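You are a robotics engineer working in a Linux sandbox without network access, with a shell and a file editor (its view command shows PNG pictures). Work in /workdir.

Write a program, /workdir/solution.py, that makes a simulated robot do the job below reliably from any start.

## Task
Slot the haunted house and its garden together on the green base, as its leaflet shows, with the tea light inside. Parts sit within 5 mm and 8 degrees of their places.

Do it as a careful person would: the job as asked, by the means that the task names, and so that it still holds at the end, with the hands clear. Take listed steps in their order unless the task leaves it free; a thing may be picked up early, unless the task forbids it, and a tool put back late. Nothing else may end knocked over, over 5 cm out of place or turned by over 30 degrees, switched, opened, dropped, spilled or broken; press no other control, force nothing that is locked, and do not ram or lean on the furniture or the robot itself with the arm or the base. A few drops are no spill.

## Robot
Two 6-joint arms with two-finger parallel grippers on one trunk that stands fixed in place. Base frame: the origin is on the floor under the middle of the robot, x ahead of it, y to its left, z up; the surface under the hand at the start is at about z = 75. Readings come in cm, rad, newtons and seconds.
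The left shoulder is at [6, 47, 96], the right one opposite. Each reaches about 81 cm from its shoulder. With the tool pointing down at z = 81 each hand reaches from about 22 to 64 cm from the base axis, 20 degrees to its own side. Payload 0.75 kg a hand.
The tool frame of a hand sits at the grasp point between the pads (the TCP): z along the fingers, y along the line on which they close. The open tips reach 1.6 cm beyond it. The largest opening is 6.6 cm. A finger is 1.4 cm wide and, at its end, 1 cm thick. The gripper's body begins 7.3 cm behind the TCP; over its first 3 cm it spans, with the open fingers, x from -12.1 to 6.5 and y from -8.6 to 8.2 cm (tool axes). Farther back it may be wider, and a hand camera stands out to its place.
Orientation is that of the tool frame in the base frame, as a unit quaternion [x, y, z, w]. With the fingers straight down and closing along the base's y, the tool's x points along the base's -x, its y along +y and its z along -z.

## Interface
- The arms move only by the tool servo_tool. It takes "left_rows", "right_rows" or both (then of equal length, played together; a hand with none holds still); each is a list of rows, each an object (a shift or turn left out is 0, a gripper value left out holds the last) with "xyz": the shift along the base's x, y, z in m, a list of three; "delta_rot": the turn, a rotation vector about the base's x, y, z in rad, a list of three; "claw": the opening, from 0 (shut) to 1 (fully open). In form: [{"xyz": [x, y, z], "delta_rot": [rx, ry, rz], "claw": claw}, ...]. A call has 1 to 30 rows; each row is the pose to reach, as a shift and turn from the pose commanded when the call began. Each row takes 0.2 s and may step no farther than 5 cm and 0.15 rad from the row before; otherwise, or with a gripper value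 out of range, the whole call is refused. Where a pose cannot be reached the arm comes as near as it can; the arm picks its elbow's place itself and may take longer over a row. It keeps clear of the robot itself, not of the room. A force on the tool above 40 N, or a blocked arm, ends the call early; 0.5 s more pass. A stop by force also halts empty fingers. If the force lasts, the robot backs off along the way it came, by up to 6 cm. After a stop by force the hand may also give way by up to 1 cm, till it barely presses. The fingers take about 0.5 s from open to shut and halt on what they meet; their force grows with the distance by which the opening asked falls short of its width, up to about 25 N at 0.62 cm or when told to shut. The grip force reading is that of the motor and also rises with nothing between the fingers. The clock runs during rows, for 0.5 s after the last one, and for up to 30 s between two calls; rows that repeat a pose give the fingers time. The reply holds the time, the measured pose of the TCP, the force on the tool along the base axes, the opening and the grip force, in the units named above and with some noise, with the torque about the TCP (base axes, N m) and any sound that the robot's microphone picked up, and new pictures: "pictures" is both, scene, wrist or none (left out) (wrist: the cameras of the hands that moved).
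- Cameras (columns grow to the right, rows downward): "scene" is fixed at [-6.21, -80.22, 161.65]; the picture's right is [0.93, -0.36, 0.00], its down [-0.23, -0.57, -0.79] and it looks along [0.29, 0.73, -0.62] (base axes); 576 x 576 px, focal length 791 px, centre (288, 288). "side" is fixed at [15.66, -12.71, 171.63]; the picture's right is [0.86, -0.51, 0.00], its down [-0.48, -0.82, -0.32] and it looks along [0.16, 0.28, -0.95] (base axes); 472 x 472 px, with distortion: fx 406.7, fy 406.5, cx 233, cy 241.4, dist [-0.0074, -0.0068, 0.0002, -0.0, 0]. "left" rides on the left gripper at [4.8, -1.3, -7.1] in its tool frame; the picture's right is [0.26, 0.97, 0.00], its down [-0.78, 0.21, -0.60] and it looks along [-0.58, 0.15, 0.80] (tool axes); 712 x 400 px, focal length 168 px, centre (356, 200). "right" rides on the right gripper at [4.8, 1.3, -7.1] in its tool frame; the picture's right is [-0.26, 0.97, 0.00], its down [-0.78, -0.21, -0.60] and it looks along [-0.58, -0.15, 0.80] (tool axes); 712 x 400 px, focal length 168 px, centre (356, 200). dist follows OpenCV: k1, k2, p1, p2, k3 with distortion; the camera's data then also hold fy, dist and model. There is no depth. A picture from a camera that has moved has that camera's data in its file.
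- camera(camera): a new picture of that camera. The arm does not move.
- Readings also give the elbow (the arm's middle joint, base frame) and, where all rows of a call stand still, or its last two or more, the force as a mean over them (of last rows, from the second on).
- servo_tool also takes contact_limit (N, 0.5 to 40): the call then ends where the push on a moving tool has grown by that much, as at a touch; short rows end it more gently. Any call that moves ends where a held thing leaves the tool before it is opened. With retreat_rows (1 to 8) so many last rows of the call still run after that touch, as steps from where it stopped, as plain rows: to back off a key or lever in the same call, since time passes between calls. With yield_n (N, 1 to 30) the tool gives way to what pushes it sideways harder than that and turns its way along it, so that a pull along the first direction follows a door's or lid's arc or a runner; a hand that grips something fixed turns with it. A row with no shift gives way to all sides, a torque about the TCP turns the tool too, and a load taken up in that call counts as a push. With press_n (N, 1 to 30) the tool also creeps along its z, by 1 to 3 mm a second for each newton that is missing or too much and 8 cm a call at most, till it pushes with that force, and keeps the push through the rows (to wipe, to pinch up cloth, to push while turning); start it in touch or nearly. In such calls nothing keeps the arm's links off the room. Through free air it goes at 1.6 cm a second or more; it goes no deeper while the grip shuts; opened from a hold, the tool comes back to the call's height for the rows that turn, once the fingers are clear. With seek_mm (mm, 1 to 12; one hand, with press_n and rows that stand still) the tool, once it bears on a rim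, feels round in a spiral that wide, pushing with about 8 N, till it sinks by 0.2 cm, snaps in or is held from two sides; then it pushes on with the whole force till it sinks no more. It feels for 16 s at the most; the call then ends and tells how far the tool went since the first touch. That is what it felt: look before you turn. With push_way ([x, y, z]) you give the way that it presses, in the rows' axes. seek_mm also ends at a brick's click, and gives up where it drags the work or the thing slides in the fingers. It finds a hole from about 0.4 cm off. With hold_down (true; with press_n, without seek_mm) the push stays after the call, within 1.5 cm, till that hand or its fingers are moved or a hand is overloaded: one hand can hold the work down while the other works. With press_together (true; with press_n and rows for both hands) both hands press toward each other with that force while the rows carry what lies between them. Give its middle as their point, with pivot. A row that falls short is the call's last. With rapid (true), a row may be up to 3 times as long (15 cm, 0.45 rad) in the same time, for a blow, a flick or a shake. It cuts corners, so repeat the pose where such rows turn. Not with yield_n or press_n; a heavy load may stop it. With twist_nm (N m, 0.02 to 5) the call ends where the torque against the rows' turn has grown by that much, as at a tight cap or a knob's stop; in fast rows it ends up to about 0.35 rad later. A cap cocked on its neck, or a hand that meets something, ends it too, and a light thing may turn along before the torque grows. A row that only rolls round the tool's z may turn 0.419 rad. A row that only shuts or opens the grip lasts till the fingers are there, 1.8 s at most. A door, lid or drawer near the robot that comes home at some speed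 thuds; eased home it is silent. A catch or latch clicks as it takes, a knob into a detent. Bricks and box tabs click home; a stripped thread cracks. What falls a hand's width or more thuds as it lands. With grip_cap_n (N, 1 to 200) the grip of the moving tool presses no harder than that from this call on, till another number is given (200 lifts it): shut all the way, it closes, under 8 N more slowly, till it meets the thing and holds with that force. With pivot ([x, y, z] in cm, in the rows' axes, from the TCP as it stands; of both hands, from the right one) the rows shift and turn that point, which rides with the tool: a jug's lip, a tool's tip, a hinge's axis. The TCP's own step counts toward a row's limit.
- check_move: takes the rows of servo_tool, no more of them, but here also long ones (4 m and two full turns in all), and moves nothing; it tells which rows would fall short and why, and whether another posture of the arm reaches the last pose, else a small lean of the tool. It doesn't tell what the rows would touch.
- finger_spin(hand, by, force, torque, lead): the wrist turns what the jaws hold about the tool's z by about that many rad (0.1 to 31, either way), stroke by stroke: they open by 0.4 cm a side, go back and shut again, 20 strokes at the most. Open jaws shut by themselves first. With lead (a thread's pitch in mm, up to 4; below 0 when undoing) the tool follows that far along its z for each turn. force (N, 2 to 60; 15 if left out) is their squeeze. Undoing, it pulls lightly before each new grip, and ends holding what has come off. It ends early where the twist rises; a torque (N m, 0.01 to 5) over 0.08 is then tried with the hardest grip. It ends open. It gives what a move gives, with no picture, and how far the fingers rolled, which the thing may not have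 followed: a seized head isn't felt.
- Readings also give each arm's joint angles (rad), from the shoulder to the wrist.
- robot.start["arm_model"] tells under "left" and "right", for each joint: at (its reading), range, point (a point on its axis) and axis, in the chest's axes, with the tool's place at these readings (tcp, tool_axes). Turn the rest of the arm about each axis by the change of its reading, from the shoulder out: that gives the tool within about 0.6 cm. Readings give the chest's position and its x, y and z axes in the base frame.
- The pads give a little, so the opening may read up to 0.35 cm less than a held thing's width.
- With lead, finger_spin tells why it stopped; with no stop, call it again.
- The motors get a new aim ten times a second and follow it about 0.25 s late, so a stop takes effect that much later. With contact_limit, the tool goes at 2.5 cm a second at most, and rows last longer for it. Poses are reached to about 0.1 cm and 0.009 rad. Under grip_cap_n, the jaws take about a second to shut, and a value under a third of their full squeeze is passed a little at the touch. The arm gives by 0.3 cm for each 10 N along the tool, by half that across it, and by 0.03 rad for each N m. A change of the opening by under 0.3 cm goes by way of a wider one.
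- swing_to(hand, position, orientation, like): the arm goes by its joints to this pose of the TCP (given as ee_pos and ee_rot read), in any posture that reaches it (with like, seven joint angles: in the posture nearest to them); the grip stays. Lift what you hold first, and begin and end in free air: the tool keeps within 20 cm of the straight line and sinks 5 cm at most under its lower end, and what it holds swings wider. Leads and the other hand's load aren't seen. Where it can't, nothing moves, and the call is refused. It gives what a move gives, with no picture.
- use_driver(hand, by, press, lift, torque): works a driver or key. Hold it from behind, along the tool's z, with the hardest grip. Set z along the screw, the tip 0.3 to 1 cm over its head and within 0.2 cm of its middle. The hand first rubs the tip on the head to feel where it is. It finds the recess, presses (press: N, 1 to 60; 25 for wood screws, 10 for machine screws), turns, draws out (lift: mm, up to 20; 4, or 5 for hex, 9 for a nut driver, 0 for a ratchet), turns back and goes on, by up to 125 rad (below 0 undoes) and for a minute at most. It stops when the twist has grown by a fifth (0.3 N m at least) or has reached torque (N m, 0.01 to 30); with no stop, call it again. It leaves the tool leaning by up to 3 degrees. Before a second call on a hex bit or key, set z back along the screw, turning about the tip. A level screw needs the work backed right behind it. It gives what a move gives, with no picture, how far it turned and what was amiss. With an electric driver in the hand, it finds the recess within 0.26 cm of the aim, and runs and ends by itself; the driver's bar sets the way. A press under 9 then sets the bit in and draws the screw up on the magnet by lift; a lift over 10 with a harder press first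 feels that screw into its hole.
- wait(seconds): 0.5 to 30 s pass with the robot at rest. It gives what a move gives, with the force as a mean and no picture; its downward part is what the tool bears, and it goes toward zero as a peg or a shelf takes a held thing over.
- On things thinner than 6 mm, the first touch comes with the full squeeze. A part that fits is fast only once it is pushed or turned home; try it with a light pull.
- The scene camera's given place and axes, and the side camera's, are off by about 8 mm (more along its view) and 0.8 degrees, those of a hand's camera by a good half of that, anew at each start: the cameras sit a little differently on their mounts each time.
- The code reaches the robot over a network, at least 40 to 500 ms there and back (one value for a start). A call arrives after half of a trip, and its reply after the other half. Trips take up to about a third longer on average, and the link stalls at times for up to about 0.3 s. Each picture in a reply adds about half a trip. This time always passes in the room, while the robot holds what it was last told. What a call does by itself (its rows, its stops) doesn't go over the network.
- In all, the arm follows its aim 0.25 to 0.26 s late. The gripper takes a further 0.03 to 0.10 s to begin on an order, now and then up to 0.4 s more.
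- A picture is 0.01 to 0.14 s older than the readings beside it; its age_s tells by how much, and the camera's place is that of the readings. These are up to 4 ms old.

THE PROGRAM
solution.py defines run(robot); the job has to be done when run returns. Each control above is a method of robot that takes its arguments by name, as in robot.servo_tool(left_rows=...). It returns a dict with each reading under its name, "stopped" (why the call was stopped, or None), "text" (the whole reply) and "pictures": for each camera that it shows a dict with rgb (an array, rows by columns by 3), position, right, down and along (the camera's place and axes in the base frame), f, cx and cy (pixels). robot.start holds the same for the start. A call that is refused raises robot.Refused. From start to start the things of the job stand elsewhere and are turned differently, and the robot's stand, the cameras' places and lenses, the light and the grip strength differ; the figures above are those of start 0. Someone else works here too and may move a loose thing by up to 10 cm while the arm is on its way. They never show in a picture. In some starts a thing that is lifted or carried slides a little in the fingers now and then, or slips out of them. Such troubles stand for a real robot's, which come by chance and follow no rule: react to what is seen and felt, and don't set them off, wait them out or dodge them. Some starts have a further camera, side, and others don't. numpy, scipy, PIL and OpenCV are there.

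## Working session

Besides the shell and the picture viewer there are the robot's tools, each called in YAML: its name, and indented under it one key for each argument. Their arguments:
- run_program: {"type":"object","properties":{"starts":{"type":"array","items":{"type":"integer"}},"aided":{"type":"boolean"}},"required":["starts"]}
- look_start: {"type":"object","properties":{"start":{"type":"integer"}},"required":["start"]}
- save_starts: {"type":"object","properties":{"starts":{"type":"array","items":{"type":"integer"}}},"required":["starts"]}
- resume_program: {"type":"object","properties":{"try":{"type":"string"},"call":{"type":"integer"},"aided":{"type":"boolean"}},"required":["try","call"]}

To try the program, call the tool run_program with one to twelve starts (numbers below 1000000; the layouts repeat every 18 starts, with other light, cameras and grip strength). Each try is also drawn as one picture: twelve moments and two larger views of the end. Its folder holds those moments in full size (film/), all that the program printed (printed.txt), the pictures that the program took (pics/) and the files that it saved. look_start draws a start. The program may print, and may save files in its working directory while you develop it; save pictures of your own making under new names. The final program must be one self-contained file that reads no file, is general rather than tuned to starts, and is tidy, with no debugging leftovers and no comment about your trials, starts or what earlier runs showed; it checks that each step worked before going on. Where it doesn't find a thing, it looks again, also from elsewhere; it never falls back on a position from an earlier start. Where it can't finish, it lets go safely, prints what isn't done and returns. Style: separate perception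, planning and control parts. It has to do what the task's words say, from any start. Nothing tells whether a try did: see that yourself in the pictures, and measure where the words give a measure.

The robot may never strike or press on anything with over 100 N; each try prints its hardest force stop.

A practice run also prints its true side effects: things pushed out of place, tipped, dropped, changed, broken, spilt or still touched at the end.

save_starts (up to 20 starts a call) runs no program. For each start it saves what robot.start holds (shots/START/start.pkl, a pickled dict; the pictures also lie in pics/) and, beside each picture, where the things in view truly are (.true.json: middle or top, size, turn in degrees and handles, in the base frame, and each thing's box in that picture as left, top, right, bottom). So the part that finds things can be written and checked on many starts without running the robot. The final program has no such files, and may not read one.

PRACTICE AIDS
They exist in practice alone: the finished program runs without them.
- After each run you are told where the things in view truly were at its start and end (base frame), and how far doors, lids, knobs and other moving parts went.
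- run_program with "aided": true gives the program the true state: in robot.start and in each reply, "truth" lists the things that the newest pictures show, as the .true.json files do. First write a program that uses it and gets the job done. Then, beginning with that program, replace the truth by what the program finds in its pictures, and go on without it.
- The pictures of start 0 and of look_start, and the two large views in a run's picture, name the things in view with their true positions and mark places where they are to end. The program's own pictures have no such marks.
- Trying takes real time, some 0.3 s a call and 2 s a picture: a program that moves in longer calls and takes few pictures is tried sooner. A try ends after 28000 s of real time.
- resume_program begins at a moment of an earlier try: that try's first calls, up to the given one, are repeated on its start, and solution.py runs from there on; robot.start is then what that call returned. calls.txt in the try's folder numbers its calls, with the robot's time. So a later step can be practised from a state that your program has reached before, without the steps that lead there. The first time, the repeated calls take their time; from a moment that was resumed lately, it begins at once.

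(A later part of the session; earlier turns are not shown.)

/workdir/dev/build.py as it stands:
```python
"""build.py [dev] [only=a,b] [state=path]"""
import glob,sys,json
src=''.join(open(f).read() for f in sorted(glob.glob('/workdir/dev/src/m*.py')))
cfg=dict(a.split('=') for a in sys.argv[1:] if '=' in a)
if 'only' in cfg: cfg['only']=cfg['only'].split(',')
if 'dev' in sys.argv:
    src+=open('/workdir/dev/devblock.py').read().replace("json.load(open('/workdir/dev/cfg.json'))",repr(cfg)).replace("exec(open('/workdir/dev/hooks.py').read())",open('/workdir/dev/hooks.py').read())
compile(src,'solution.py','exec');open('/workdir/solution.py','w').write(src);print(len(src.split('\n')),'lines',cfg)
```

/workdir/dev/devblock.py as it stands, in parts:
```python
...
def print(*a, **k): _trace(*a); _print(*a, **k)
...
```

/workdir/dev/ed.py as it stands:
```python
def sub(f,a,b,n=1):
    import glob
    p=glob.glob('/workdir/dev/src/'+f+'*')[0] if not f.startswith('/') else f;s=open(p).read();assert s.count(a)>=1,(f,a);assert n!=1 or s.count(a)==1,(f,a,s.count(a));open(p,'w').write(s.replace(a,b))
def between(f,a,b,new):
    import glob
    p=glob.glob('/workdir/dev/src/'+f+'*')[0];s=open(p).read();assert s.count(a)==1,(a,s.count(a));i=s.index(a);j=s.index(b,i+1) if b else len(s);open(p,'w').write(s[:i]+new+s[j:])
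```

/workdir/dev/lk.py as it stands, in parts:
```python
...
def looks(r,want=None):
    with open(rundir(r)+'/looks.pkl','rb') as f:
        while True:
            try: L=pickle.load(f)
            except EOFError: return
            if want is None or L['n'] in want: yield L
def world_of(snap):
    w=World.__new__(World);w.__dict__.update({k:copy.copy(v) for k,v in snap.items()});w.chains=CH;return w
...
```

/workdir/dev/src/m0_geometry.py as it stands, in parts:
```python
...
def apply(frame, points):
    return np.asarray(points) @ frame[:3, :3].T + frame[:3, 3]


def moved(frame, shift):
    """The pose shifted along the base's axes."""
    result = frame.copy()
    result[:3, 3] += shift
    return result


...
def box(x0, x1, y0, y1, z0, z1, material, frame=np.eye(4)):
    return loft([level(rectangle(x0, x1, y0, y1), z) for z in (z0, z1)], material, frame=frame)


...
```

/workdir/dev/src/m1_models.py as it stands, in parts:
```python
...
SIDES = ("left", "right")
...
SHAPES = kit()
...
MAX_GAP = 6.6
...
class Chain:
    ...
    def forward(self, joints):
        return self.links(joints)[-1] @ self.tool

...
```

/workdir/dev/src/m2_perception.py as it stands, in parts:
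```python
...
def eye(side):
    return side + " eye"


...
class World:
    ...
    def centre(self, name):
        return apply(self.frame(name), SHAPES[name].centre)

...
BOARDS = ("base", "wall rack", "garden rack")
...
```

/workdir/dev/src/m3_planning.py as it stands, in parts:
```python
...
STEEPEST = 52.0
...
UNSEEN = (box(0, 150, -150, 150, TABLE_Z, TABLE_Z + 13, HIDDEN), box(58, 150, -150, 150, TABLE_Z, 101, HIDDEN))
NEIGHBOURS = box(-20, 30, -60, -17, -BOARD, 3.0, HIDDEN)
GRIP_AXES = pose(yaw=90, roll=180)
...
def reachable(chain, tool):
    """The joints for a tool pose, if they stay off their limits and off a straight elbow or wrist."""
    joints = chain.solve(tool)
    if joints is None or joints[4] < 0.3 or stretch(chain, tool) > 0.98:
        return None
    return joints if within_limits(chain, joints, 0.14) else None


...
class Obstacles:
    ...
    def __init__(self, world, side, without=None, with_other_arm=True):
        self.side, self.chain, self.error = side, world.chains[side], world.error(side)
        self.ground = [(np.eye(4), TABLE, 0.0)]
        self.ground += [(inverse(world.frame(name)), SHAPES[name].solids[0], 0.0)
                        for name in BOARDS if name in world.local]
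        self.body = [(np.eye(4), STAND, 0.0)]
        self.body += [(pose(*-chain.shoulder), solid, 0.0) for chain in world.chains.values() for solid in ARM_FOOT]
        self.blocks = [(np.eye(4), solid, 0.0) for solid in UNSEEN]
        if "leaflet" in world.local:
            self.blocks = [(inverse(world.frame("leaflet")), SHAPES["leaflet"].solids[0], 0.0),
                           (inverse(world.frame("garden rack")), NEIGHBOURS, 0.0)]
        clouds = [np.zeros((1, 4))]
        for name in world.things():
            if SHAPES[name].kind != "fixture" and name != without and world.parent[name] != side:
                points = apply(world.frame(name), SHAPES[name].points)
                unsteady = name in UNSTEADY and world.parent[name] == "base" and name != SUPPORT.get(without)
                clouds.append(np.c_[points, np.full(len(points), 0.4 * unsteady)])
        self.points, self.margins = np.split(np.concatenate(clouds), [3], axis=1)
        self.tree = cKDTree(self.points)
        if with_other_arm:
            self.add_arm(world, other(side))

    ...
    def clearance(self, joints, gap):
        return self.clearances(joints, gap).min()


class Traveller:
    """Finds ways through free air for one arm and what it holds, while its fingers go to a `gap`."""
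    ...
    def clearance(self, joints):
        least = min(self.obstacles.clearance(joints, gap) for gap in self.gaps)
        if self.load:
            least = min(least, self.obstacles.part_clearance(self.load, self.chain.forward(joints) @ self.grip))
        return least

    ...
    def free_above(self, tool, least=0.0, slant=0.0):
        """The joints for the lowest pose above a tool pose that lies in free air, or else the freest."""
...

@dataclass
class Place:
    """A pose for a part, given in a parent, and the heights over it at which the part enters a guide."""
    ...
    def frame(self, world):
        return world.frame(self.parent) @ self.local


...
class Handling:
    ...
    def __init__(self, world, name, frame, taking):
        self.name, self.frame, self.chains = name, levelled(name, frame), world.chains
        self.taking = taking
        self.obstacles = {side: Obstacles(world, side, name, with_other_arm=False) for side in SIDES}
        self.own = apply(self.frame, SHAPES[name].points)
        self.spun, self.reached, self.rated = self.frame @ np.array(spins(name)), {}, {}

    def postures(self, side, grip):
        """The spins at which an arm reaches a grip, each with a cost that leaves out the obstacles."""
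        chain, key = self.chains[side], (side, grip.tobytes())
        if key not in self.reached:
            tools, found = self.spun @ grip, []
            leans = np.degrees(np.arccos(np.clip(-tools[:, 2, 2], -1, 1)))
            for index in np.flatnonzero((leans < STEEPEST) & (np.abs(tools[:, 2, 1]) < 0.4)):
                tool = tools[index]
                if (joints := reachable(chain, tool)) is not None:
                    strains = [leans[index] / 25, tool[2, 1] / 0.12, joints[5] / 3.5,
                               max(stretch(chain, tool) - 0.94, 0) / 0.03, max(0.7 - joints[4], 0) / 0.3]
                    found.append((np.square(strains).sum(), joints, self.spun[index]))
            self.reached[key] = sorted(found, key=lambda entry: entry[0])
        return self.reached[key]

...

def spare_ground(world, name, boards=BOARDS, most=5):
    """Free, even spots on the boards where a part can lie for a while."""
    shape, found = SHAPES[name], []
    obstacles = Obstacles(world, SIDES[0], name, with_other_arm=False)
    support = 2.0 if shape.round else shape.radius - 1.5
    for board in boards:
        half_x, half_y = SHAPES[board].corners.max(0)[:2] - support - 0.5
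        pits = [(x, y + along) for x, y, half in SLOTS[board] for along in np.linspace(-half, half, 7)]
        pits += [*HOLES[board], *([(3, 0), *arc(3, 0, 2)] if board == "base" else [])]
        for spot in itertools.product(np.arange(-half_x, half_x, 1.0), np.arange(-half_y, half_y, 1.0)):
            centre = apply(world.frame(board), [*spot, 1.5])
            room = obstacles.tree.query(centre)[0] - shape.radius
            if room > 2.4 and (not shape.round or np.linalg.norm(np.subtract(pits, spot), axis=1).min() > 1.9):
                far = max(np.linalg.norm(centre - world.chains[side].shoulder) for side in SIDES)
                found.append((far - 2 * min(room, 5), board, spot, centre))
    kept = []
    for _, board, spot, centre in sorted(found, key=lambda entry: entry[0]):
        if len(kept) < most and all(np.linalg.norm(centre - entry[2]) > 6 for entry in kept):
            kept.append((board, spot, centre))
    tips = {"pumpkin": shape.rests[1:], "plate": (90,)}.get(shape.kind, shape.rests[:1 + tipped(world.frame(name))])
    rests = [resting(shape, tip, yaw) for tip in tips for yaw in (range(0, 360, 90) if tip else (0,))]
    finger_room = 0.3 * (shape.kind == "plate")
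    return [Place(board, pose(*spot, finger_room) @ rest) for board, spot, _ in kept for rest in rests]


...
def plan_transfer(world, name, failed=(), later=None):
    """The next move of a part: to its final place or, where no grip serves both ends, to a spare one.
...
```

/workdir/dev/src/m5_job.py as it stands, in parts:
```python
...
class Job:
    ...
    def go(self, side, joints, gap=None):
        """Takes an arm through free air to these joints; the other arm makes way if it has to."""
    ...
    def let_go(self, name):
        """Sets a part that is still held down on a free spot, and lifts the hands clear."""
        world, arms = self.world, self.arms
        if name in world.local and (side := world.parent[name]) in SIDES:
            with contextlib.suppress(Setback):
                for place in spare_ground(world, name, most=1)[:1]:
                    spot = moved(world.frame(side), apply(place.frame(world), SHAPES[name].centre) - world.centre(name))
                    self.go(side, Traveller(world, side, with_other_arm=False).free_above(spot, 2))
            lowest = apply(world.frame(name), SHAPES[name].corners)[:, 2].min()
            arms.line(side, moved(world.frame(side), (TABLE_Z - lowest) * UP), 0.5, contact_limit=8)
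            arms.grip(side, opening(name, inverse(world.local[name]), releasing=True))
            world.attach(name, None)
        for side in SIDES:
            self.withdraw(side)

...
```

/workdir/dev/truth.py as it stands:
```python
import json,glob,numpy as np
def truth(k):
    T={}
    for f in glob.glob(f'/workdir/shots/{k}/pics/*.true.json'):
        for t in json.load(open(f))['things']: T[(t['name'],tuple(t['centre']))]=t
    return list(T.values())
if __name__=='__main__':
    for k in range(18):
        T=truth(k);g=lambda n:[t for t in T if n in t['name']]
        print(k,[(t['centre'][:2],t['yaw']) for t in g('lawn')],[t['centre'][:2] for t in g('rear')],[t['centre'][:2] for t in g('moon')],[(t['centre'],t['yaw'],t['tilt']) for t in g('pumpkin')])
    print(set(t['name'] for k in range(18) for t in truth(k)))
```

View /workdir/dev/a.png

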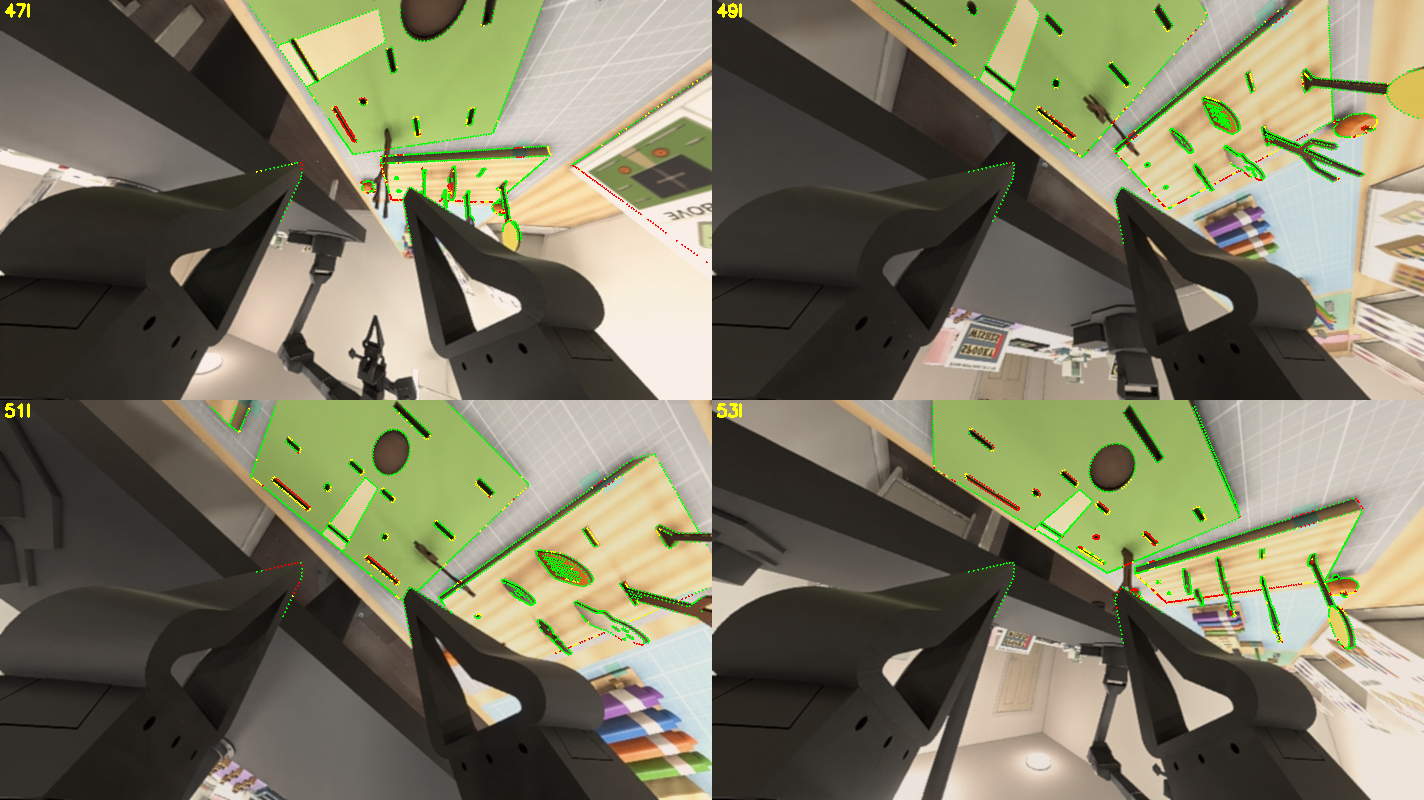

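```bash
cd /workdir; cat > /tmp/e.py <<'EOF'
import sys;sys.path.insert(0,'/workdir/dev')
from ed import *
sub('m3','''NEIGHBOURS = box(''','''ROOM_WALL = box(-100, 150, 59, 100, 0, 200, HIDDEN)
NEIGHBOURS = box(''')
sub('m3','''        clouds = [np.zeros((1, 4))]
''','''        self.blocks.append((np.eye(4), ROOM_WALL, 0.0))
        clouds = [np.zeros((1, 4))]
''')
sub('m3','''        self.taking = taking
''','''        self.taking, self.steepest = taking, STEEPEST + 13 * (world.parent[name] in SIDES)
''')
sub('m3','(leans < STEEPEST)','(leans < self.steepest)')
sub('m3','''@dataclass
class Transfer:''','''def above_free_spot(world, name):
    """Joints from which a held part can be lowered on to a free spot just as it hangs, or None."""
    side, shape = world.parent[name], SHAPES[name]
    traveller = Traveller(world, side, with_other_arm=False)
    bottom = np.r_[world.centre(name)[:2], apply(world.frame(name), shape.corners)[:, 2].min()]
    for place in spare_ground(world, name):
        tool = moved(world.frame(side), apply(place.frame(world), shape.centre) - bottom)
        joints = reachable(traveller.chain, tool)
        if joints is not None and traveller.obstacles.clearance(joints, MAX_GAP) > 0:
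            return traveller.free_above(tool, 2)
    return None


@dataclass
class Transfer:''')
between('m5','''                for place in spare_ground(world, name, most=1)[:1]:''','''            lowest = apply''','''                self.go(side, above_free_spot(world, name))
''')
sub('m3','def spare_ground(world, name, boards=BOARDS, most=5):','def spare_ground(world, name, boards=BOARDS):')
sub('m3','if len(kept) < most and all(np.linalg.norm(centre','if len(kept) < 5 and all(np.linalg.norm(centre')
EOF
python3 /tmp/e.py; python3 dev/build.py dev; (python3 dev/fake.py 8 13 > /tmp/f1.txt 2>&1 &) ; python3 dev/fake.py 10 5 > /tmp/f2.txt 2>&1; sleep 8; grep -vE "^   (take|put)" /tmp/f1.txt /tmp/f2.txt | cut -c1-150 | grep -vE "True cpu"; python3 - <<'EOF'
import sys;sys.path.insert(0,'dev')
from lk import *
L=[l for l in looks('24.43') if l['n']<=125][-1];w=world_of(L['after'])
q=above_free_spot(w,'forked tree');print(q, q is not None and w.chains['left'].forward(q)[:3,3]);t=plan_transfer(w,'forked tree');print(t and (t.cost,t.place))
EOF
```

```text
2706 lines {}
/tmp/f1.txt:All parts are in their places.
/tmp/f1.txt:TOTAL 8 92.78345441818237 538 2488 188
/tmp/f1.txt:All parts are in their places.
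/tmp/f1.txt:TOTAL 13 120.8271689414978 567 2570 199
/tmp/f2.txt:All parts are in their places.
/tmp/f2.txt:TOTAL 10 209.09331798553467 596 2755 210
/tmp/f2.txt:All parts are in their places.
/tmp/f2.txt:TOTAL 5 83.29561305046082 620 2883 217
[ 1.23  0.64  1.51 -1.16  1.03 -1.13] [38.52  2.54 89.06]
None
```

```bash
cd /workdir; grep -E "cpu [0-9]{2,}" /tmp/f2.txt /tmp/f1.txt | awk '$0~/cpu (1[5-9]|[2-9][0-9]|[0-9]{3})/'; cp -r dev/src dev/bak/src10
```

```text
/tmp/f2.txt:10 tall tree True cpu 16.2 calls 60 rows 272 pics 20
/tmp/f2.txt:10 ghost True cpu 26.0 calls 24 rows 99 pics 9
/tmp/f2.txt:10 first pumpkin True cpu 39.8 calls 66 rows 380 pics 23
/tmp/f2.txt:10 second pumpkin True cpu 43.3 calls 59 rows 291 pics 23
/tmp/f2.txt:5 first pumpkin True cpu 20.2 calls 59 rows 326 pics 23
/tmp/f1.txt:13 second pumpkin True cpu 30.1 calls 60 rows 312 pics 23
```

run_program:
  starts: [57,58,59,61,64,65,66,67,69,70,71,86]

```text
start 57: the program ran to its end; ended at 2647 s after 886 calls; force stops 0; side effects: none; picture: runs/025_start57/film.png
truly, at the start (base frame, cm): slotted lawn base middle [32.7, 16.2, 75.7], turned -88.0 degrees; rear house wall middle [47.5, 39.5, 81.2], turned -90.0 degrees; door house wall middle [43.3, 39.5, 81.2], turned -90.0 degrees; short house wall middle [39.1, 39.5, 78.8], turned -90.0 degrees; short house wall middle [34.9, 39.5, 78.8], turned -90.0 degrees; plywood bat middle [35.8, -12.8, 77.2], turned -90.0 degrees; forked tree middle [44.2, -4.8, 80.9], turned -90.0 degrees; tall tree middle [44.2, -13.4, 80.9], turned -90.0 degrees; plywood moon middle [48.4, -9.0, 81.5], turned -90.0 degrees; plywood ghost middle [40.0, -13.0, 78.8], turned -90.0 degrees; plywood gravestone middle [35.8, -4.8, 77.9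], turned -90.0 degrees; picket fence middle [30.7, 39.5, 77.4], turned -90.0 degrees; picket fence middle [26.5, 39.5, 77.4], turned -90.0 degrees; garden gate middle [40.0, -4.8, 78.3], turned -90.0 degrees; wooden pumpkin middle [24.1, -15.5, 76.8], turned -108.0 degrees; wooden pumpkin middle [47.6, -19.3, 76.3], turned 131.0 degrees
truly, at the end (base frame, cm): slotted lawn base middle [32.3, 13.6, 75.7], turned -87.0 degrees; rear house wall middle [47.5, 39.5, 81.2], turned -90.0 degrees; door house wall middle [43.3, 39.5, 81.2], turned -90.0 degrees; short house wall middle [39.1, 39.5, 78.8], turned -90.0 degrees; short house wall middle [34.9, 39.5, 78.8], turned -90.0 degrees; plywood bat middle [35.8, -12.8, 77.2], turned -90.0 degrees; forked tree middle [36.2, 23.8, 80.9], turned 92.0 degrees; tall tree middle [36.2, 23.7, 81.9], turned 2.0 degrees; plywood moon middle [39.1, 3.6, 81.5], turned -88.0 degrees; plywood ghost middle [33.8, 3.4, 78.8], turned -88.0 degrees; plywood gravestone middle [29.1, 23.5, 77.9], turned -87.0 degrees; picket fence middle [25.3, 5.4, 77.4], turned -87.0 degrees; picket fence middle [24.5, 21.1, 77.4], turned -87.0 degrees; garden gate middle [24.9, 13.3, 78.3], turned -88.0 degrees; wooden pumpkin middle [34.4, -0.2, 77.6], turned 175.0 degrees; wooden pumpkin middle [34.6, 19.7, 77.9], turned -122.0 degrees
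tea light: the fingers did not shut on it
tea light: it lies otherwise than it did
tea light: it lies otherwise than it did
tea light: it was not found
forked tree: it lies otherwise than it did
ghost: the place is out of reach
ghost: the place is out of reach
first pumpkin: it was not found
second pumpkin: it has turned in the fingers
second pumpkin: the place is out of reach
second pumpkin: it has turned in the fingers
second pumpkin: no way was found to put it down
second pumpkin: no way was found to put it down
second pumpkin: no way was found to put it down
Not done: tea light, door wall, rear wall, first side wall, second side wall, roof, bat, first pumpkin, second pumpkin

start 58: the program ran to its end; ended at 1526 s after 749 calls; force stops 0; side effects: none; picture: runs/025_start58/film.png
truly, at the start (base frame, cm): slotted lawn base middle [37.5, 13.9, 75.7], turned -86.0 degrees; rear house wall middle [52.5, 39.5, 81.2], turned -90.0 degrees; door house wall middle [48.3, 39.5, 81.2], turned -90.0 degrees; short house wall middle [44.1, 39.5, 78.8], turned -90.0 degrees; short house wall middle [39.9, 39.5, 78.8], turned -90.0 degrees; plywood bat middle [40.8, -12.8, 77.2], turned -90.0 degrees; forked tree middle [49.2, -4.8, 80.9], turned -90.0 degrees; tall tree middle [49.2, -13.4, 80.9], turned -90.0 degrees; plywood moon middle [53.4, -9.0, 81.5], turned -90.0 degrees; plywood ghost middle [45.0, -13.0, 78.8], turned -90.0 degrees; plywood gravestone middle [40.8, -4.8, 77.9], turned -90.0 degrees; picket fence middle [35.7, 39.5, 77.4], turned -90.0 degrees; picket fence middle [31.5, 39.5, 77.4], turned -90.0 degrees; garden gate middle [45.0, -4.8, 78.3], turned -90.0 degrees; wooden pumpkin middle [60.2, -10.7, 76.8],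 turned -122.0 degrees; wooden pumpkin middle [56.4, 0.5, 76.8], turned 57.0 degrees
truly, at the end (base frame, cm): slotted lawn base middle [37.8, 14.1, 75.7], turned -86.0 degrees; rear house wall middle [44.0, 14.5, 81.2], turned -86.0 degrees; door house wall middle [37.6, 14.1, 81.2], turned -86.0 degrees; short house wall middle [41.1, 10.3, 79.8], turned 4.0 degrees; short house wall middle [40.5, 18.3, 79.8], turned -176.0 degrees; plywood bat middle [40.8, 14.3, 89.0], turned -85.0 degrees; forked tree middle [41.4, 24.5, 80.9], turned -86.0 degrees; tall tree middle [41.3, 24.5, 81.9], turned 4.0 degrees; plywood moon middle [45.3, 4.3, 81.5], turned -86.0 degrees; plywood ghost middle [39.5, 4.0, 78.8], turned -86.0 degrees; plywood gravestone middle [34.3, 23.9, 77.9], turned -86.0 degrees; picket fence middle [31.0, 5.8, 77.4], turned -86.0 degrees; picket fence middle [29.9, 21.3, 77.4], turned -86.0 degrees; garden gate middle [30.4, 13.7, 78.3], turned -86.0 degrees; wooden pumpkin middle [34.3, 8.7, 77.5], turned -159.0 degrees; wooden pumpkin middle [33.7, 18.0, 77.5], turned -7.0 degrees
All parts are in their places.

start 59: the program ran to its end; ended at 2676 s after 1210 calls; force stops 0; side effects: none; picture: runs/025_start59/film.png
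truly, at the start (base frame, cm): slotted lawn base middle [42.6, 12.0, 75.7], turned -90.0 degrees; rear house wall middle [57.5, 34.5, 81.2], turned -90.0 degrees; door house wall middle [53.3, 34.5, 81.2], turned -90.0 degrees; short house wall middle [49.1, 34.5, 78.8], turned -90.0 degrees; short house wall middle [44.9, 34.5, 78.8], turned -90.0 degrees; plywood bat middle [45.8, -17.8, 77.2], turned -90.0 degrees; forked tree middle [54.2, -9.8, 80.9], turned -90.0 degrees; tall tree middle [54.2, -18.4, 80.9], turned -90.0 degrees; plywood moon middle [58.4, -14.0, 81.5], turned -90.0 degrees; plywood ghost middle [50.0, -18.0, 78.8], turned -90.0 degrees; plywood gravestone middle [45.8, -9.8, 77.9], turned -90.0 degrees; picket fence middle [40.7, 34.5, 77.4], turned -90.0 degrees; picket fence middle [36.5, 34.5, 77.4], turned -90.0 degrees; garden gate middle [50.0, -9.8, 78.3], turned -90.0 degrees; wooden pumpkin middle [65.3, -23.5, 76.4], turned -99.0 degrees; wooden pumpkin middle [63.6, -8.0, 76.3], turned -96.0 degrees
truly, at the end (base frame, cm): slotted lawn base middle [42.8, 11.9, 75.7], turned -91.0 degrees; rear house wall middle [49.1, 11.8, 81.2], turned -91.0 degrees; door house wall middle [42.6, 11.8, 81.2], turned -91.0 degrees; short house wall middle [45.8, 7.8, 79.8], turned -1.0 degrees; short house wall middle [45.9, 15.8, 79.8], turned -1.0 degrees; plywood bat middle [35.5, -2.9, 76.7], turned 86.0 degrees; forked tree middle [47.5, 21.8, 80.9], turned -91.0 degrees; tall tree middle [54.2, -18.4, 80.9], turned -90.0 degrees; plywood moon middle [49.1, 1.5, 81.5], turned -92.0 degrees; plywood ghost middle [43.7, 1.6, 78.8], turned -91.0 degrees; plywood gravestone middle [40.1, 22.0, 77.9], turned -91.0 degrees; picket fence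 middle [35.3, 4.2, 77.4], turned -91.0 degrees; picket fence middle [35.5, 19.8, 77.4], turned 89.0 degrees; garden gate middle [35.4, 12.0, 78.3], turned -91.0 degrees; wooden pumpkin middle [38.9, 6.8, 77.5], turned 138.0 degrees; wooden pumpkin middle [41.1, 11.8, 77.8], turned 75.0 degrees
roof: it is not in the fingers
bat: it does not go in
bat: it does not go in
bat: it does not go in
bat: it does not go in
bat: it does not go in
bat: it does not go in
bat: it does not go in
tall tree: no grip was found for it
tall tree: no grip was found for it
tall tree: no grip was found for it
tall tree: no grip was found for it
tall tree: no grip was found for it
tall tree: no grip was found for it
tall tree: no grip was found for it
tall tree: no grip was found for it
first pumpkin: no grip was found for it
first pumpkin: no grip was found for it
first pumpkin: no grip was found for it
first pumpkin: no grip was found for it
first pumpkin: no grip was found for it
first pumpkin: no grip was found for it
first pumpkin: no grip was found for it
first fence: it has turned in the fingers
Not done: bat, tall tree, first pumpkin

start 61: the program ran to its end; ended at 2080 s after 711 calls; force stops 0; side effects: none; picture: runs/025_start61/film.png
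truly, at the start (base frame, cm): slotted lawn base middle [37.3, 11.3, 75.7], turned -84.0 degrees; rear house wall middle [52.5, 34.5, 81.2], turned -90.0 degrees; door house wall middle [48.3, 34.5, 81.2], turned -90.0 degrees; short house wall middle [44.1, 34.5, 78.8], turned -90.0 degrees; short house wall middle [39.9, 34.5, 78.8], turned -90.0 degrees; plywood bat middle [40.8, -17.8, 77.2], turned -90.0 degrees; forked tree middle [49.2, -9.8, 80.9], turned -90.0 degrees; tall tree middle [49.2, -18.4, 80.9], turned -90.0 degrees; plywood moon middle [53.4, -14.0, 81.5], turned -90.0 degrees; plywood ghost middle [45.0, -18.0, 78.8], turned -90.0 degrees; plywood gravestone middle [40.8, -9.8, 77.9], turned -90.0 degrees; picket fence middle [35.7, 34.5, 77.4], turned -90.0 degrees; picket fence middle [31.5, 34.5, 77.4], turned -90.0 degrees; garden gate middle [45.0, -9.8, 78.3], turned -90.0 degrees; wooden pumpkin middle [56.9, -24.1, 76.8], turned 4.0 degrees; wooden pumpkin middle [29.4, -14.9, 76.4], turned -94.0 degrees
truly, at the end (base frame, cm): slotted lawn base middle [37.4, 11.0, 75.7], turned -84.0 degrees; rear house wall middle [43.6, 11.7, 81.2], turned -84.0 degrees; door house wall middle [37.2, 11.0, 81.2], turned -84.0 degrees; short house wall middle [40.8, 7.4, 79.8], turned 6.0 degrees; short house wall middle [39.9, 15.4, 79.8], turned 6.0 degrees; plywood bat middle [40.3, 11.3, 89.0], turned 95.0 degrees; forked tree middle [41.8, 32.6, 76.6], turned -72.0 degrees; tall tree middle [49.2, -18.4, 80.9], turned -90.0 degrees; plywood moon middle [44.8, 1.4, 81.5], turned -84.0 degrees; plywood ghost middle [39.4, 1.0, 78.8], turned -84.0 degrees; plywood gravestone middle [33.6, 20.7, 77.9], turned -84.0 degrees; picket fence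 middle [30.8, 2.6, 77.4], turned -85.0 degrees; picket fence middle [29.2, 18.0, 77.4], turned 96.0 degrees; garden gate middle [30.1, 10.3, 78.3], turned -84.0 degrees; wooden pumpkin middle [34.1, 5.5, 77.5], turned -59.0 degrees; wooden pumpkin middle [33.2, 14.8, 77.5], turned 82.0 degrees
forked tree: the arm did not get through
forked tree: the arm did not get through
forked tree: the arm did not get through
forked tree: the arm did not get through
forked tree: the arm did not get through
forked tree: the arm did not get through
forked tree: the arm did not get through
Not done: forked tree, tall tree

start 64: the program ran to its end; ended at 1956 s after 785 calls; force stops 0; side effects: none; picture: runs/025_start64/film.png
truly, at the start (base frame, cm): slotted lawn base middle [32.2, 11.8, 75.7], turned -95.0 degrees; rear house wall middle [47.5, 34.5, 81.2], turned -90.0 degrees; door house wall middle [43.3, 34.5, 81.2], turned -90.0 degrees; short house wall middle [39.1, 34.5, 78.8], turned -90.0 degrees; short house wall middle [34.9, 34.5, 78.8], turned -90.0 degrees; plywood bat middle [35.8, -17.8, 77.2], turned -90.0 degrees; forked tree middle [44.2, -9.8, 80.9], turned -90.0 degrees; tall tree middle [44.2, -18.4, 80.9], turned -90.0 degrees; plywood moon middle [48.4, -14.0, 81.5], turned -90.0 degrees; plywood ghost middle [40.0, -18.0, 78.8], turned -90.0 degrees; plywood gravestone middle [35.8, -9.8, 77.9], turned -90.0 degrees; picket fence middle [30.7, 34.5, 77.4], turned -90.0 degrees; picket fence middle [26.5, 34.5, 77.4], turned -90.0 degrees; garden gate middle [40.0, -9.8, 78.3], turned -90.0 degrees; wooden pumpkin middle [28.1, -25.5, 76.3], turned 158.0 degrees; wooden pumpkin middle [24.9, -16.0, 76.8], turned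 86.0 degrees
truly, at the end (base frame, cm): slotted lawn base middle [32.4, 12.1, 75.7], turned -95.0 degrees; rear house wall middle [38.6, 11.6, 81.2], turned -95.0 degrees; door house wall middle [32.2, 12.1, 81.2], turned -95.0 degrees; short house wall middle [35.0, 7.8, 79.8], turned -5.0 degrees; short house wall middle [35.7, 15.8, 79.8], turned 175.0 degrees; plywood bat middle [35.3, 11.8, 89.0], turned 85.0 degrees; forked tree middle [37.5, 21.6, 80.9], turned -96.0 degrees; tall tree middle [37.5, 21.6, 81.9], turned -6.0 degrees; plywood moon middle [37.8, 1.2, 81.5], turned -95.0 degrees; plywood ghost middle [32.4, 1.7, 78.8], turned -95.0 degrees; plywood gravestone middle [30.5, 22.2, 77.9], turned -95.0 degrees; picket fence middle [24.3, 5.0, 77.4], turned -95.0 degrees; picket fence middle [25.7, 20.4, 77.4], turned -95.0 degrees; garden gate middle [25.0, 12.7, 78.3], turned -95.0 degrees; wooden pumpkin middle [28.0, 7.2, 77.5], turned -92.0 degrees; wooden pumpkin middle [28.9, 16.6, 77.5], turned 160.0 degrees
bat: it does not show in its place
bat: it has turned in the fingers
All parts are in their places.

start 65: the program ran to its end; ended at 1434 s after 673 calls; force stops 0; side effects: none; picture: runs/025_start65/film.png
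truly, at the start (base frame, cm): slotted lawn base middle [33.2, 10.8, 75.7], turned -92.0 degrees; rear house wall middle [47.5, 34.5, 81.2], turned -90.0 degrees; door house wall middle [43.3, 34.5, 81.2], turned -90.0 degrees; short house wall middle [39.1, 34.5, 78.8], turned -90.0 degrees; short house wall middle [34.9, 34.5, 78.8], turned -90.0 degrees; plywood bat middle [35.8, -17.8, 77.2], turned -90.0 degrees; forked tree middle [44.2, -9.8, 80.9], turned -90.0 degrees; tall tree middle [44.2, -18.4, 80.9], turned -90.0 degrees; plywood moon middle [48.4, -14.0, 81.5], turned -90.0 degrees; plywood ghost middle [40.0, -18.0, 78.8], turned -90.0 degrees; plywood gravestone middle [35.8, -9.8, 77.9], turned -90.0 degrees; picket fence middle [30.7, 34.5, 77.4], turned -90.0 degrees; picket fence middle [26.5, 34.5, 77.4], turned -90.0 degrees; garden gate middle [40.0, -9.8, 78.3], turned -90.0 degrees; wooden pumpkin middle [34.7, -23.6, 76.8], turned 166.0 degrees; wooden pumpkin middle [47.9, 3.9, 76.8], turned 13.0 degrees
truly, at the end (base frame, cm): slotted lawn base middle [33.4, 10.9, 75.7], turned -91.0 degrees; rear house wall middle [39.6, 10.8, 81.2], turned -91.0 degrees; door house wall middle [33.2, 11.0, 81.2], turned -91.0 degrees; short house wall middle [36.3, 6.9, 79.8], turned -1.0 degrees; short house wall middle [36.4, 14.9, 79.8], turned 179.0 degrees; plywood bat middle [36.4, 10.9, 89.0], turned -91.0 degrees; forked tree middle [37.9, 20.9, 80.9], turned -91.0 degrees; tall tree middle [38.0, 20.9, 81.9], turned -1.0 degrees; plywood moon middle [39.5, 0.4, 81.5], turned -92.0 degrees; plywood ghost middle [34.1, 0.6, 78.8], turned -92.0 degrees; plywood gravestone middle [30.8, 20.9, 77.9], turned -92.0 degrees; picket fence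 middle [25.8, 3.3, 77.4], turned -91.0 degrees; picket fence middle [26.2, 18.9, 77.4], turned -92.0 degrees; garden gate middle [26.0, 11.1, 78.3], turned -91.0 degrees; wooden pumpkin middle [29.3, 5.8, 77.5], turned 73.0 degrees; wooden pumpkin middle [29.6, 15.2, 77.5], turned -63.0 degrees
All parts are in their places.

start 66: the program ran to its end; ended at 1475 s after 671 calls; force stops 0; side effects: none; picture: runs/025_start66/film.png
truly, at the start (base frame, cm): slotted lawn base middle [37.1, 15.4, 75.7], turned -89.0 degrees; rear house wall middle [52.5, 39.5, 81.2], turned -90.0 degrees; door house wall middle [48.3, 39.5, 81.2], turned -90.0 degrees; short house wall middle [44.1, 39.5, 78.8], turned -90.0 degrees; short house wall middle [39.9, 39.5, 78.8], turned -90.0 degrees; plywood bat middle [40.8, -12.8, 77.2], turned -90.0 degrees; forked tree middle [49.2, -4.8, 80.9], turned -90.0 degrees; tall tree middle [49.2, -13.4, 80.9], turned -90.0 degrees; plywood moon middle [53.4, -9.0, 81.5], turned -90.0 degrees; plywood ghost middle [45.0, -13.0, 78.8], turned -90.0 degrees; plywood gravestone middle [40.8, -4.8, 77.9], turned -90.0 degrees; picket fence middle [35.7, 39.5, 77.4], turned -90.0 degrees; picket fence middle [31.5, 39.5, 77.4], turned -90.0 degrees; garden gate middle [45.0, -4.8, 78.3], turned -90.0 degrees; wooden pumpkin middle [29.0, -3.6, 76.8], turned 111.0 degrees; wooden pumpkin middle [29.1, -13.7, 76.8], turned 129.0 degrees
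truly, at the end (base frame, cm): slotted lawn base middle [37.3, 15.4, 75.7], turned -89.0 degrees; rear house wall middle [43.5, 15.5, 81.2], turned -89.0 degrees; door house wall middle [37.1, 15.4, 81.2], turned -89.0 degrees; short house wall middle [40.4, 11.5, 79.8], turned 1.0 degrees; short house wall middle [40.3, 19.5, 79.8], turned 1.0 degrees; plywood bat middle [40.4, 15.4, 89.0], turned -88.0 degrees; forked tree middle [41.3, 25.4, 80.9], turned -89.0 degrees; tall tree middle [41.4, 25.4, 81.9], turned 1.0 degrees; plywood moon middle [44.1, 5.2, 81.5], turned -90.0 degrees; plywood ghost middle [38.4, 5.2, 78.8], turned -89.0 degrees; plywood gravestone middle [34.4, 25.4, 77.9], turned -90.0 degrees; picket fence middle [30.0, 7.5, 77.4], turned -89.0 degrees; picket fence middle [29.8, 23.2, 77.4], turned -89.0 degrees; garden gate middle [29.9, 15.4, 78.3], turned -89.0 degrees; wooden pumpkin middle [33.4, 19.6, 77.5], turned -146.0 degrees; wooden pumpkin middle [33.5, 10.2, 77.5], turned -159.0 degrees
All parts are in their places.

start 67: the program ran to its end; ended at 1695 s after 779 calls; force stops 0; side effects: none; picture: runs/025_start67/film.png
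truly, at the start (base frame, cm): slotted lawn base middle [31.8, 18.9, 75.7], turned -88.0 degrees; rear house wall middle [47.5, 39.5, 81.2], turned -90.0 degrees; door house wall middle [43.3, 39.5, 81.2], turned -90.0 degrees; short house wall middle [39.1, 39.5, 78.8], turned -90.0 degrees; short house wall middle [34.9, 39.5, 78.8], turned -90.0 degrees; plywood bat middle [35.8, -12.8, 77.2], turned -90.0 degrees; forked tree middle [44.2, -4.8, 80.9], turned -90.0 degrees; tall tree middle [44.2, -13.4, 80.9], turned -90.0 degrees; plywood moon middle [48.4, -9.0, 81.5], turned -90.0 degrees; plywood ghost middle [40.0, -13.0, 78.8], turned -90.0 degrees; plywood gravestone middle [35.8, -4.8, 77.9], turned -90.0 degrees; picket fence middle [30.7, 39.5, 77.4], turned -90.0 degrees; picket fence middle [26.5, 39.5, 77.4], turned -90.0 degrees; garden gate middle [40.0, -4.8, 78.3], turned -90.0 degrees; wooden pumpkin middle [27.1, -1.8, 76.8], turned 121.0 degrees; wooden pumpkin middle [26.5, -13.3, 76.8], turned -136.0 degrees
truly, at the end (base frame, cm): slotted lawn base middle [32.0, 19.0, 75.7], turned -88.0 degrees; rear house wall middle [38.2, 19.3, 81.2], turned -88.0 degrees; door house wall middle [31.8, 19.0, 81.2], turned -88.0 degrees; short house wall middle [35.1, 15.2, 79.8], turned 2.0 degrees; short house wall middle [34.9, 23.1, 79.8], turned -178.0 degrees; plywood bat middle [34.9, 19.2, 89.0], turned -91.0 degrees; forked tree middle [35.7, 29.2, 80.9], turned -88.0 degrees; tall tree middle [35.8, 29.2, 81.9], turned 2.0 degrees; plywood moon middle [38.8, 9.0, 81.5], turned -89.0 degrees; plywood ghost middle [33.4, 8.7, 78.8], turned -88.0 degrees; plywood gravestone middle [28.8, 28.9, 77.9], turned -88.0 degrees; picket fence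 middle [24.9, 10.9, 77.4], turned -88.0 degrees; picket fence middle [24.3, 26.5, 77.4], turned -88.0 degrees; garden gate middle [24.6, 18.8, 78.3], turned -88.0 degrees; wooden pumpkin middle [27.9, 23.1, 77.5], turned -66.0 degrees; wooden pumpkin middle [28.3, 13.6, 77.5], turned -17.0 degrees
All parts are in their places.

start 69: the program ran to its end; ended at 2114 s after 831 calls; force stops 0; side effects: none; picture: runs/025_start69/film.png
truly, at the start (base frame, cm): slotted lawn base middle [31.5, 13.3, 75.7], turned -90.0 degrees; rear house wall middle [47.5, 34.5, 81.2], turned -90.0 degrees; door house wall middle [43.3, 34.5, 81.2], turned -90.0 degrees; short house wall middle [39.1, 34.5, 78.8], turned -90.0 degrees; short house wall middle [34.9, 34.5, 78.8], turned -90.0 degrees; plywood bat middle [35.8, -17.8, 77.2], turned -90.0 degrees; forked tree middle [44.2, -9.8, 80.9], turned -90.0 degrees; tall tree middle [44.2, -18.4, 80.9], turned -90.0 degrees; plywood moon middle [48.4, -14.0, 81.5], turned -90.0 degrees; plywood ghost middle [40.0, -18.0, 78.8], turned -90.0 degrees; plywood gravestone middle [35.8, -9.8, 77.9], turned -90.0 degrees; picket fence middle [30.7, 34.5, 77.4], turned -90.0 degrees; picket fence middle [26.5, 34.5, 77.4], turned -90.0 degrees; garden gate middle [40.0, -9.8, 78.3], turned -90.0 degrees; wooden pumpkin middle [48.2, -26.0, 76.8], turned 152.0 degrees; wooden pumpkin middle [39.8, -25.9, 76.8], turned 125.0 degrees
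truly, at the end (base frame, cm): slotted lawn base middle [31.5, 13.2, 75.7], turned -90.0 degrees; rear house wall middle [37.7, 13.2, 81.2], turned -90.0 degrees; door house wall middle [31.3, 13.2, 81.2], turned -90.0 degrees; short house wall middle [34.5, 9.2, 79.8], turned 0.0 degrees; short house wall middle [34.5, 17.1, 79.8], turned -180.0 degrees; plywood bat middle [34.4, 13.1, 89.0], turned -90.0 degrees; forked tree middle [35.7, 23.3, 80.9], turned -90.0 degrees; tall tree middle [35.7, 23.3, 81.9], turned 0.0 degrees; plywood moon middle [37.9, 3.0, 81.5], turned -90.0 degrees; plywood ghost middle [32.5, 2.9, 78.8], turned -90.0 degrees; plywood gravestone middle [28.6, 23.1, 77.9], turned -90.0 degrees; picket fence middle [24.1, 5.4, 77.4], turned -90.0 degrees; picket fence middle [24.0, 20.9, 77.4], turned -90.0 degrees; garden gate middle [24.1, 13.2, 78.3], turned -90.0 degrees; wooden pumpkin middle [27.6, 7.9, 77.5], turned 159.0 degrees; wooden pumpkin middle [27.6, 17.3, 77.5], turned 134.0 degrees
All parts are in their places.

start 70: the program ran to its end; ended at 1660 s after 767 calls; force stops 0; side effects: none; picture: runs/025_start70/film.png
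truly, at the start (base frame, cm): slotted lawn base middle [43.7, 9.0, 75.7], turned -89.0 degrees; rear house wall middle [57.5, 34.5, 81.2], turned -90.0 degrees; door house wall middle [53.3, 34.5, 81.2], turned -90.0 degrees; short house wall middle [49.1, 34.5, 78.8], turned -90.0 degrees; short house wall middle [44.9, 34.5, 78.8], turned -90.0 degrees; plywood bat middle [45.8, -17.8, 77.2], turned -90.0 degrees; forked tree middle [54.2, -9.8, 80.9], turned -90.0 degrees; tall tree middle [54.2, -18.4, 80.9], turned -90.0 degrees; plywood moon middle [58.4, -14.0, 81.5], turned -90.0 degrees; plywood ghost middle [50.0, -18.0, 78.8], turned -90.0 degrees; plywood gravestone middle [45.8, -9.8, 77.9], turned -90.0 degrees; picket fence middle [40.7, 34.5, 77.4], turned -90.0 degrees; picket fence middle [36.5, 34.5, 77.4], turned -90.0 degrees; garden gate middle [50.0, -9.8, 78.3], turned -90.0 degrees; wooden pumpkin middle [34.3, -9.9, 76.8], turned -151.0 degrees; wooden pumpkin middle [32.4, -17.7, 76.8], turned -64.0 degrees
truly, at the end (base frame, cm): slotted lawn base middle [44.1, 9.0, 75.7], turned -89.0 degrees; rear house wall middle [50.3, 9.1, 81.2], turned -89.0 degrees; door house wall middle [43.9, 9.1, 81.2], turned -89.0 degrees; short house wall middle [47.1, 5.1, 79.8], turned 1.0 degrees; short house wall middle [47.0, 13.1, 79.8], turned -179.0 degrees; plywood bat middle [47.1, 9.1, 89.0], turned -89.0 degrees; forked tree middle [48.4, 19.1, 80.9], turned -89.0 degrees; tall tree middle [48.3, 19.1, 81.9], turned 1.0 degrees; plywood moon middle [50.6, -1.1, 81.5], turned -90.0 degrees; plywood ghost middle [45.2, -1.2, 78.8], turned -89.0 degrees; plywood gravestone middle [41.1, 19.0, 77.9], turned 91.0 degrees; picket fence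 middle [36.8, 1.1, 77.4], turned -89.0 degrees; picket fence middle [36.6, 16.7, 77.4], turned -89.0 degrees; garden gate middle [36.7, 9.0, 78.3], turned -89.0 degrees; wooden pumpkin middle [40.1, 13.2, 77.5], turned -102.0 degrees; wooden pumpkin middle [40.3, 3.8, 77.5], turned -177.0 degrees
tea light: no grip was found for it
tea light: no grip was found for it
first side wall: the place is out of reach
first side wall: the place is out of reach
first side wall: the place is out of reach
first side wall: the place is out of reach
first side wall: the place is out of reach
All parts are in their places.

start 71: the program ran to its end; ended at 3555 s after 1253 calls; force stops 8, the hardest at 51 N; side effects: house bat on the floor; house side0 is still touched; house roof is still touched; picture: runs/025_start71/film.png
truly, at the start (base frame, cm): slotted lawn base middle [38.4, 11.5, 75.7], turned -90.0 degrees; rear house wall middle [52.5, 34.5, 81.2], turned -90.0 degrees; door house wall middle [48.3, 34.5, 81.2], turned -90.0 degrees; short house wall middle [44.1, 34.5, 78.8], turned -90.0 degrees; short house wall middle [39.9, 34.5, 78.8], turned -90.0 degrees; plywood bat middle [40.8, -17.8, 77.2], turned -90.0 degrees; forked tree middle [49.2, -9.8, 80.9], turned -90.0 degrees; tall tree middle [49.2, -18.4, 80.9], turned -90.0 degrees; plywood moon middle [53.4, -14.0, 81.5], turned -90.0 degrees; plywood ghost middle [45.0, -18.0, 78.8], turned -90.0 degrees; plywood gravestone middle [40.8, -9.8, 77.9], turned -90.0 degrees; picket fence middle [35.7, 34.5, 77.4], turned -90.0 degrees; picket fence middle [31.5, 34.5, 77.4], turned -90.0 degrees; garden gate middle [45.0, -9.8, 78.3], turned -90.0 degrees; wooden pumpkin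 middle [57.3, -20.6, 76.8], turned -59.0 degrees; wooden pumpkin middle [29.1, -12.5, 76.8], turned -85.0 degrees
truly, at the end (base frame, cm): slotted lawn base middle [44.6, 18.3, 75.9], turned -1.0 degrees; rear house wall middle [20.3, 20.2, 76.5], turned -174.0 degrees; door house wall middle [25.4, 18.9, 80.3], turned -174.0 degrees; short house wall middle [21.5, 20.8, 82.2], turned 166.0 degrees; short house wall middle [24.5, 20.0, 74.8], turned -14.0 degrees; forked tree middle [29.8, 21.5, 75.2], turned 24.0 degrees; tall tree middle [52.5, 10.5, 81.0], turned -1.0 degrees; plywood moon middle [54.9, 24.9, 81.6], turned 179.0 degrees; plywood ghost middle [45.0, -18.0, 78.8], turned -90.0 degrees; plywood gravestone middle [34.6, 15.6, 78.2], turned -1.0 degrees; picket fence middle [41.0, 34.2, 78.4], turned 0.0 degrees; picket fence middle [36.8, 11.0, 77.7], turned 179.0 degrees; garden gate middle [44.6, 10.9, 78.5], turned -1.0 degrees; wooden pumpkin middle [37.4, -9.2, 77.8], turned 31.0 degrees; wooden pumpkin middle [40.4, 14.4, 77.7], turned 99.0 degrees; battery tea light middle [39.3, 17.4, 78.6], turned -93.0 degrees
tea light: the arm did not get through
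tall tree: the arm did not get through
tall tree: the arm did not get through
tall tree: the arm did not get through
tall tree: the arm did not get through
tall tree: the arm did not get through
tall tree: the arm did not get through
tall tree: the arm did not get through
gravestone: its place was not seen
ghost: no grip was found for it
ghost: no grip was found for it
ghost: no grip was found for it
ghost: no grip was found for it
ghost: no grip was found for it
ghost: no grip was found for it
ghost: no grip was found for it
ghost: no grip was found for it
first fence: its place has moved
first fence: its place has moved
first fence: no way was found to put it down
first fence: no way was found to put it down
first fence: no way was found to put it down
first fence: no way was found to put it down
first fence: no way was found to put it down
first fence: no way was found to put it down
second fence: it has turned in the fingers
second fence: it does not go in
door wall: it does not show in its place
door wall: it was not found
rear wall: it does not show in its place
first side wall: it does not show in its place
second side wall: it does not show in its place
roof: it does not show in its place
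bat: it does not show in its place
forked tree: it does not show in its place
forked tree: it was not found
moon: it does not show in its place
Not done: door wall, rear wall, first side wall, second side wall, roof, bat, forked tree, tall tree, ghost, second pumpkin, first fence

start 86: the program ran to its end; ended at 1669 s after 834 calls; force stops 0; side effects: none; picture: runs/025_start86/film.png
truly, at the start (base frame, cm): slotted lawn base middle [41.3, 11.5, 75.7], turned -91.0 degrees; rear house wall middle [57.5, 34.5, 81.2], turned -90.0 degrees; door house wall middle [53.3, 34.5, 81.2], turned -90.0 degrees; short house wall middle [49.1, 34.5, 78.8], turned -90.0 degrees; short house wall middle [44.9, 34.5, 78.8], turned -90.0 degrees; plywood bat middle [45.8, -17.8, 77.2], turned -90.0 degrees; forked tree middle [54.2, -9.8, 80.9], turned -90.0 degrees; tall tree middle [54.2, -18.4, 80.9], turned -90.0 degrees; plywood moon middle [58.4, -14.0, 81.5], turned -90.0 degrees; plywood ghost middle [50.0, -18.0, 78.8], turned -90.0 degrees; plywood gravestone middle [45.8, -9.8, 77.9], turned -90.0 degrees; picket fence middle [40.7, 34.5, 77.4], turned -90.0 degrees; picket fence middle [36.5, 34.5, 77.4], turned -90.0 degrees; garden gate middle [50.0, -9.8, 78.3], turned -90.0 degrees; wooden pumpkin middle [53.4, -24.8, 76.8], turned -154.0 degrees; wooden pumpkin middle [33.6, -14.9, 76.8], turned 108.0 degrees
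truly, at the end (base frame, cm): slotted lawn base middle [41.6, 11.7, 75.7], turned -91.0 degrees; rear house wall middle [47.8, 11.6, 81.2], turned -91.0 degrees; door house wall middle [41.4, 11.8, 81.2], turned -91.0 degrees; short house wall middle [44.5, 7.7, 79.8], turned 179.0 degrees; short house wall middle [44.7, 15.7, 79.8], turned 179.0 degrees; plywood bat middle [44.5, 11.7, 89.0], turned -91.0 degrees; forked tree middle [46.0, 21.7, 80.9], turned 90.0 degrees; tall tree middle [46.0, 21.7, 81.9], turned 0.0 degrees; plywood moon middle [47.8, 1.2, 81.5], turned -91.0 degrees; plywood ghost middle [42.4, 1.3, 78.8], turned -91.0 degrees; plywood gravestone middle [38.9, 21.8, 77.9], turned 89.0 degrees; picket fence middle [34.0, 4.1, 77.4], turned -91.0 degrees; picket fence middle [34.3, 19.6, 77.4], turned -91.0 degrees; garden gate middle [34.2, 11.9, 78.3], turned -91.0 degrees; wooden pumpkin middle [37.6, 6.6, 77.5], turned -74.0 degrees; wooden pumpkin middle [37.8, 15.9, 77.5], turned -169.0 degrees
All parts are in their places.
```

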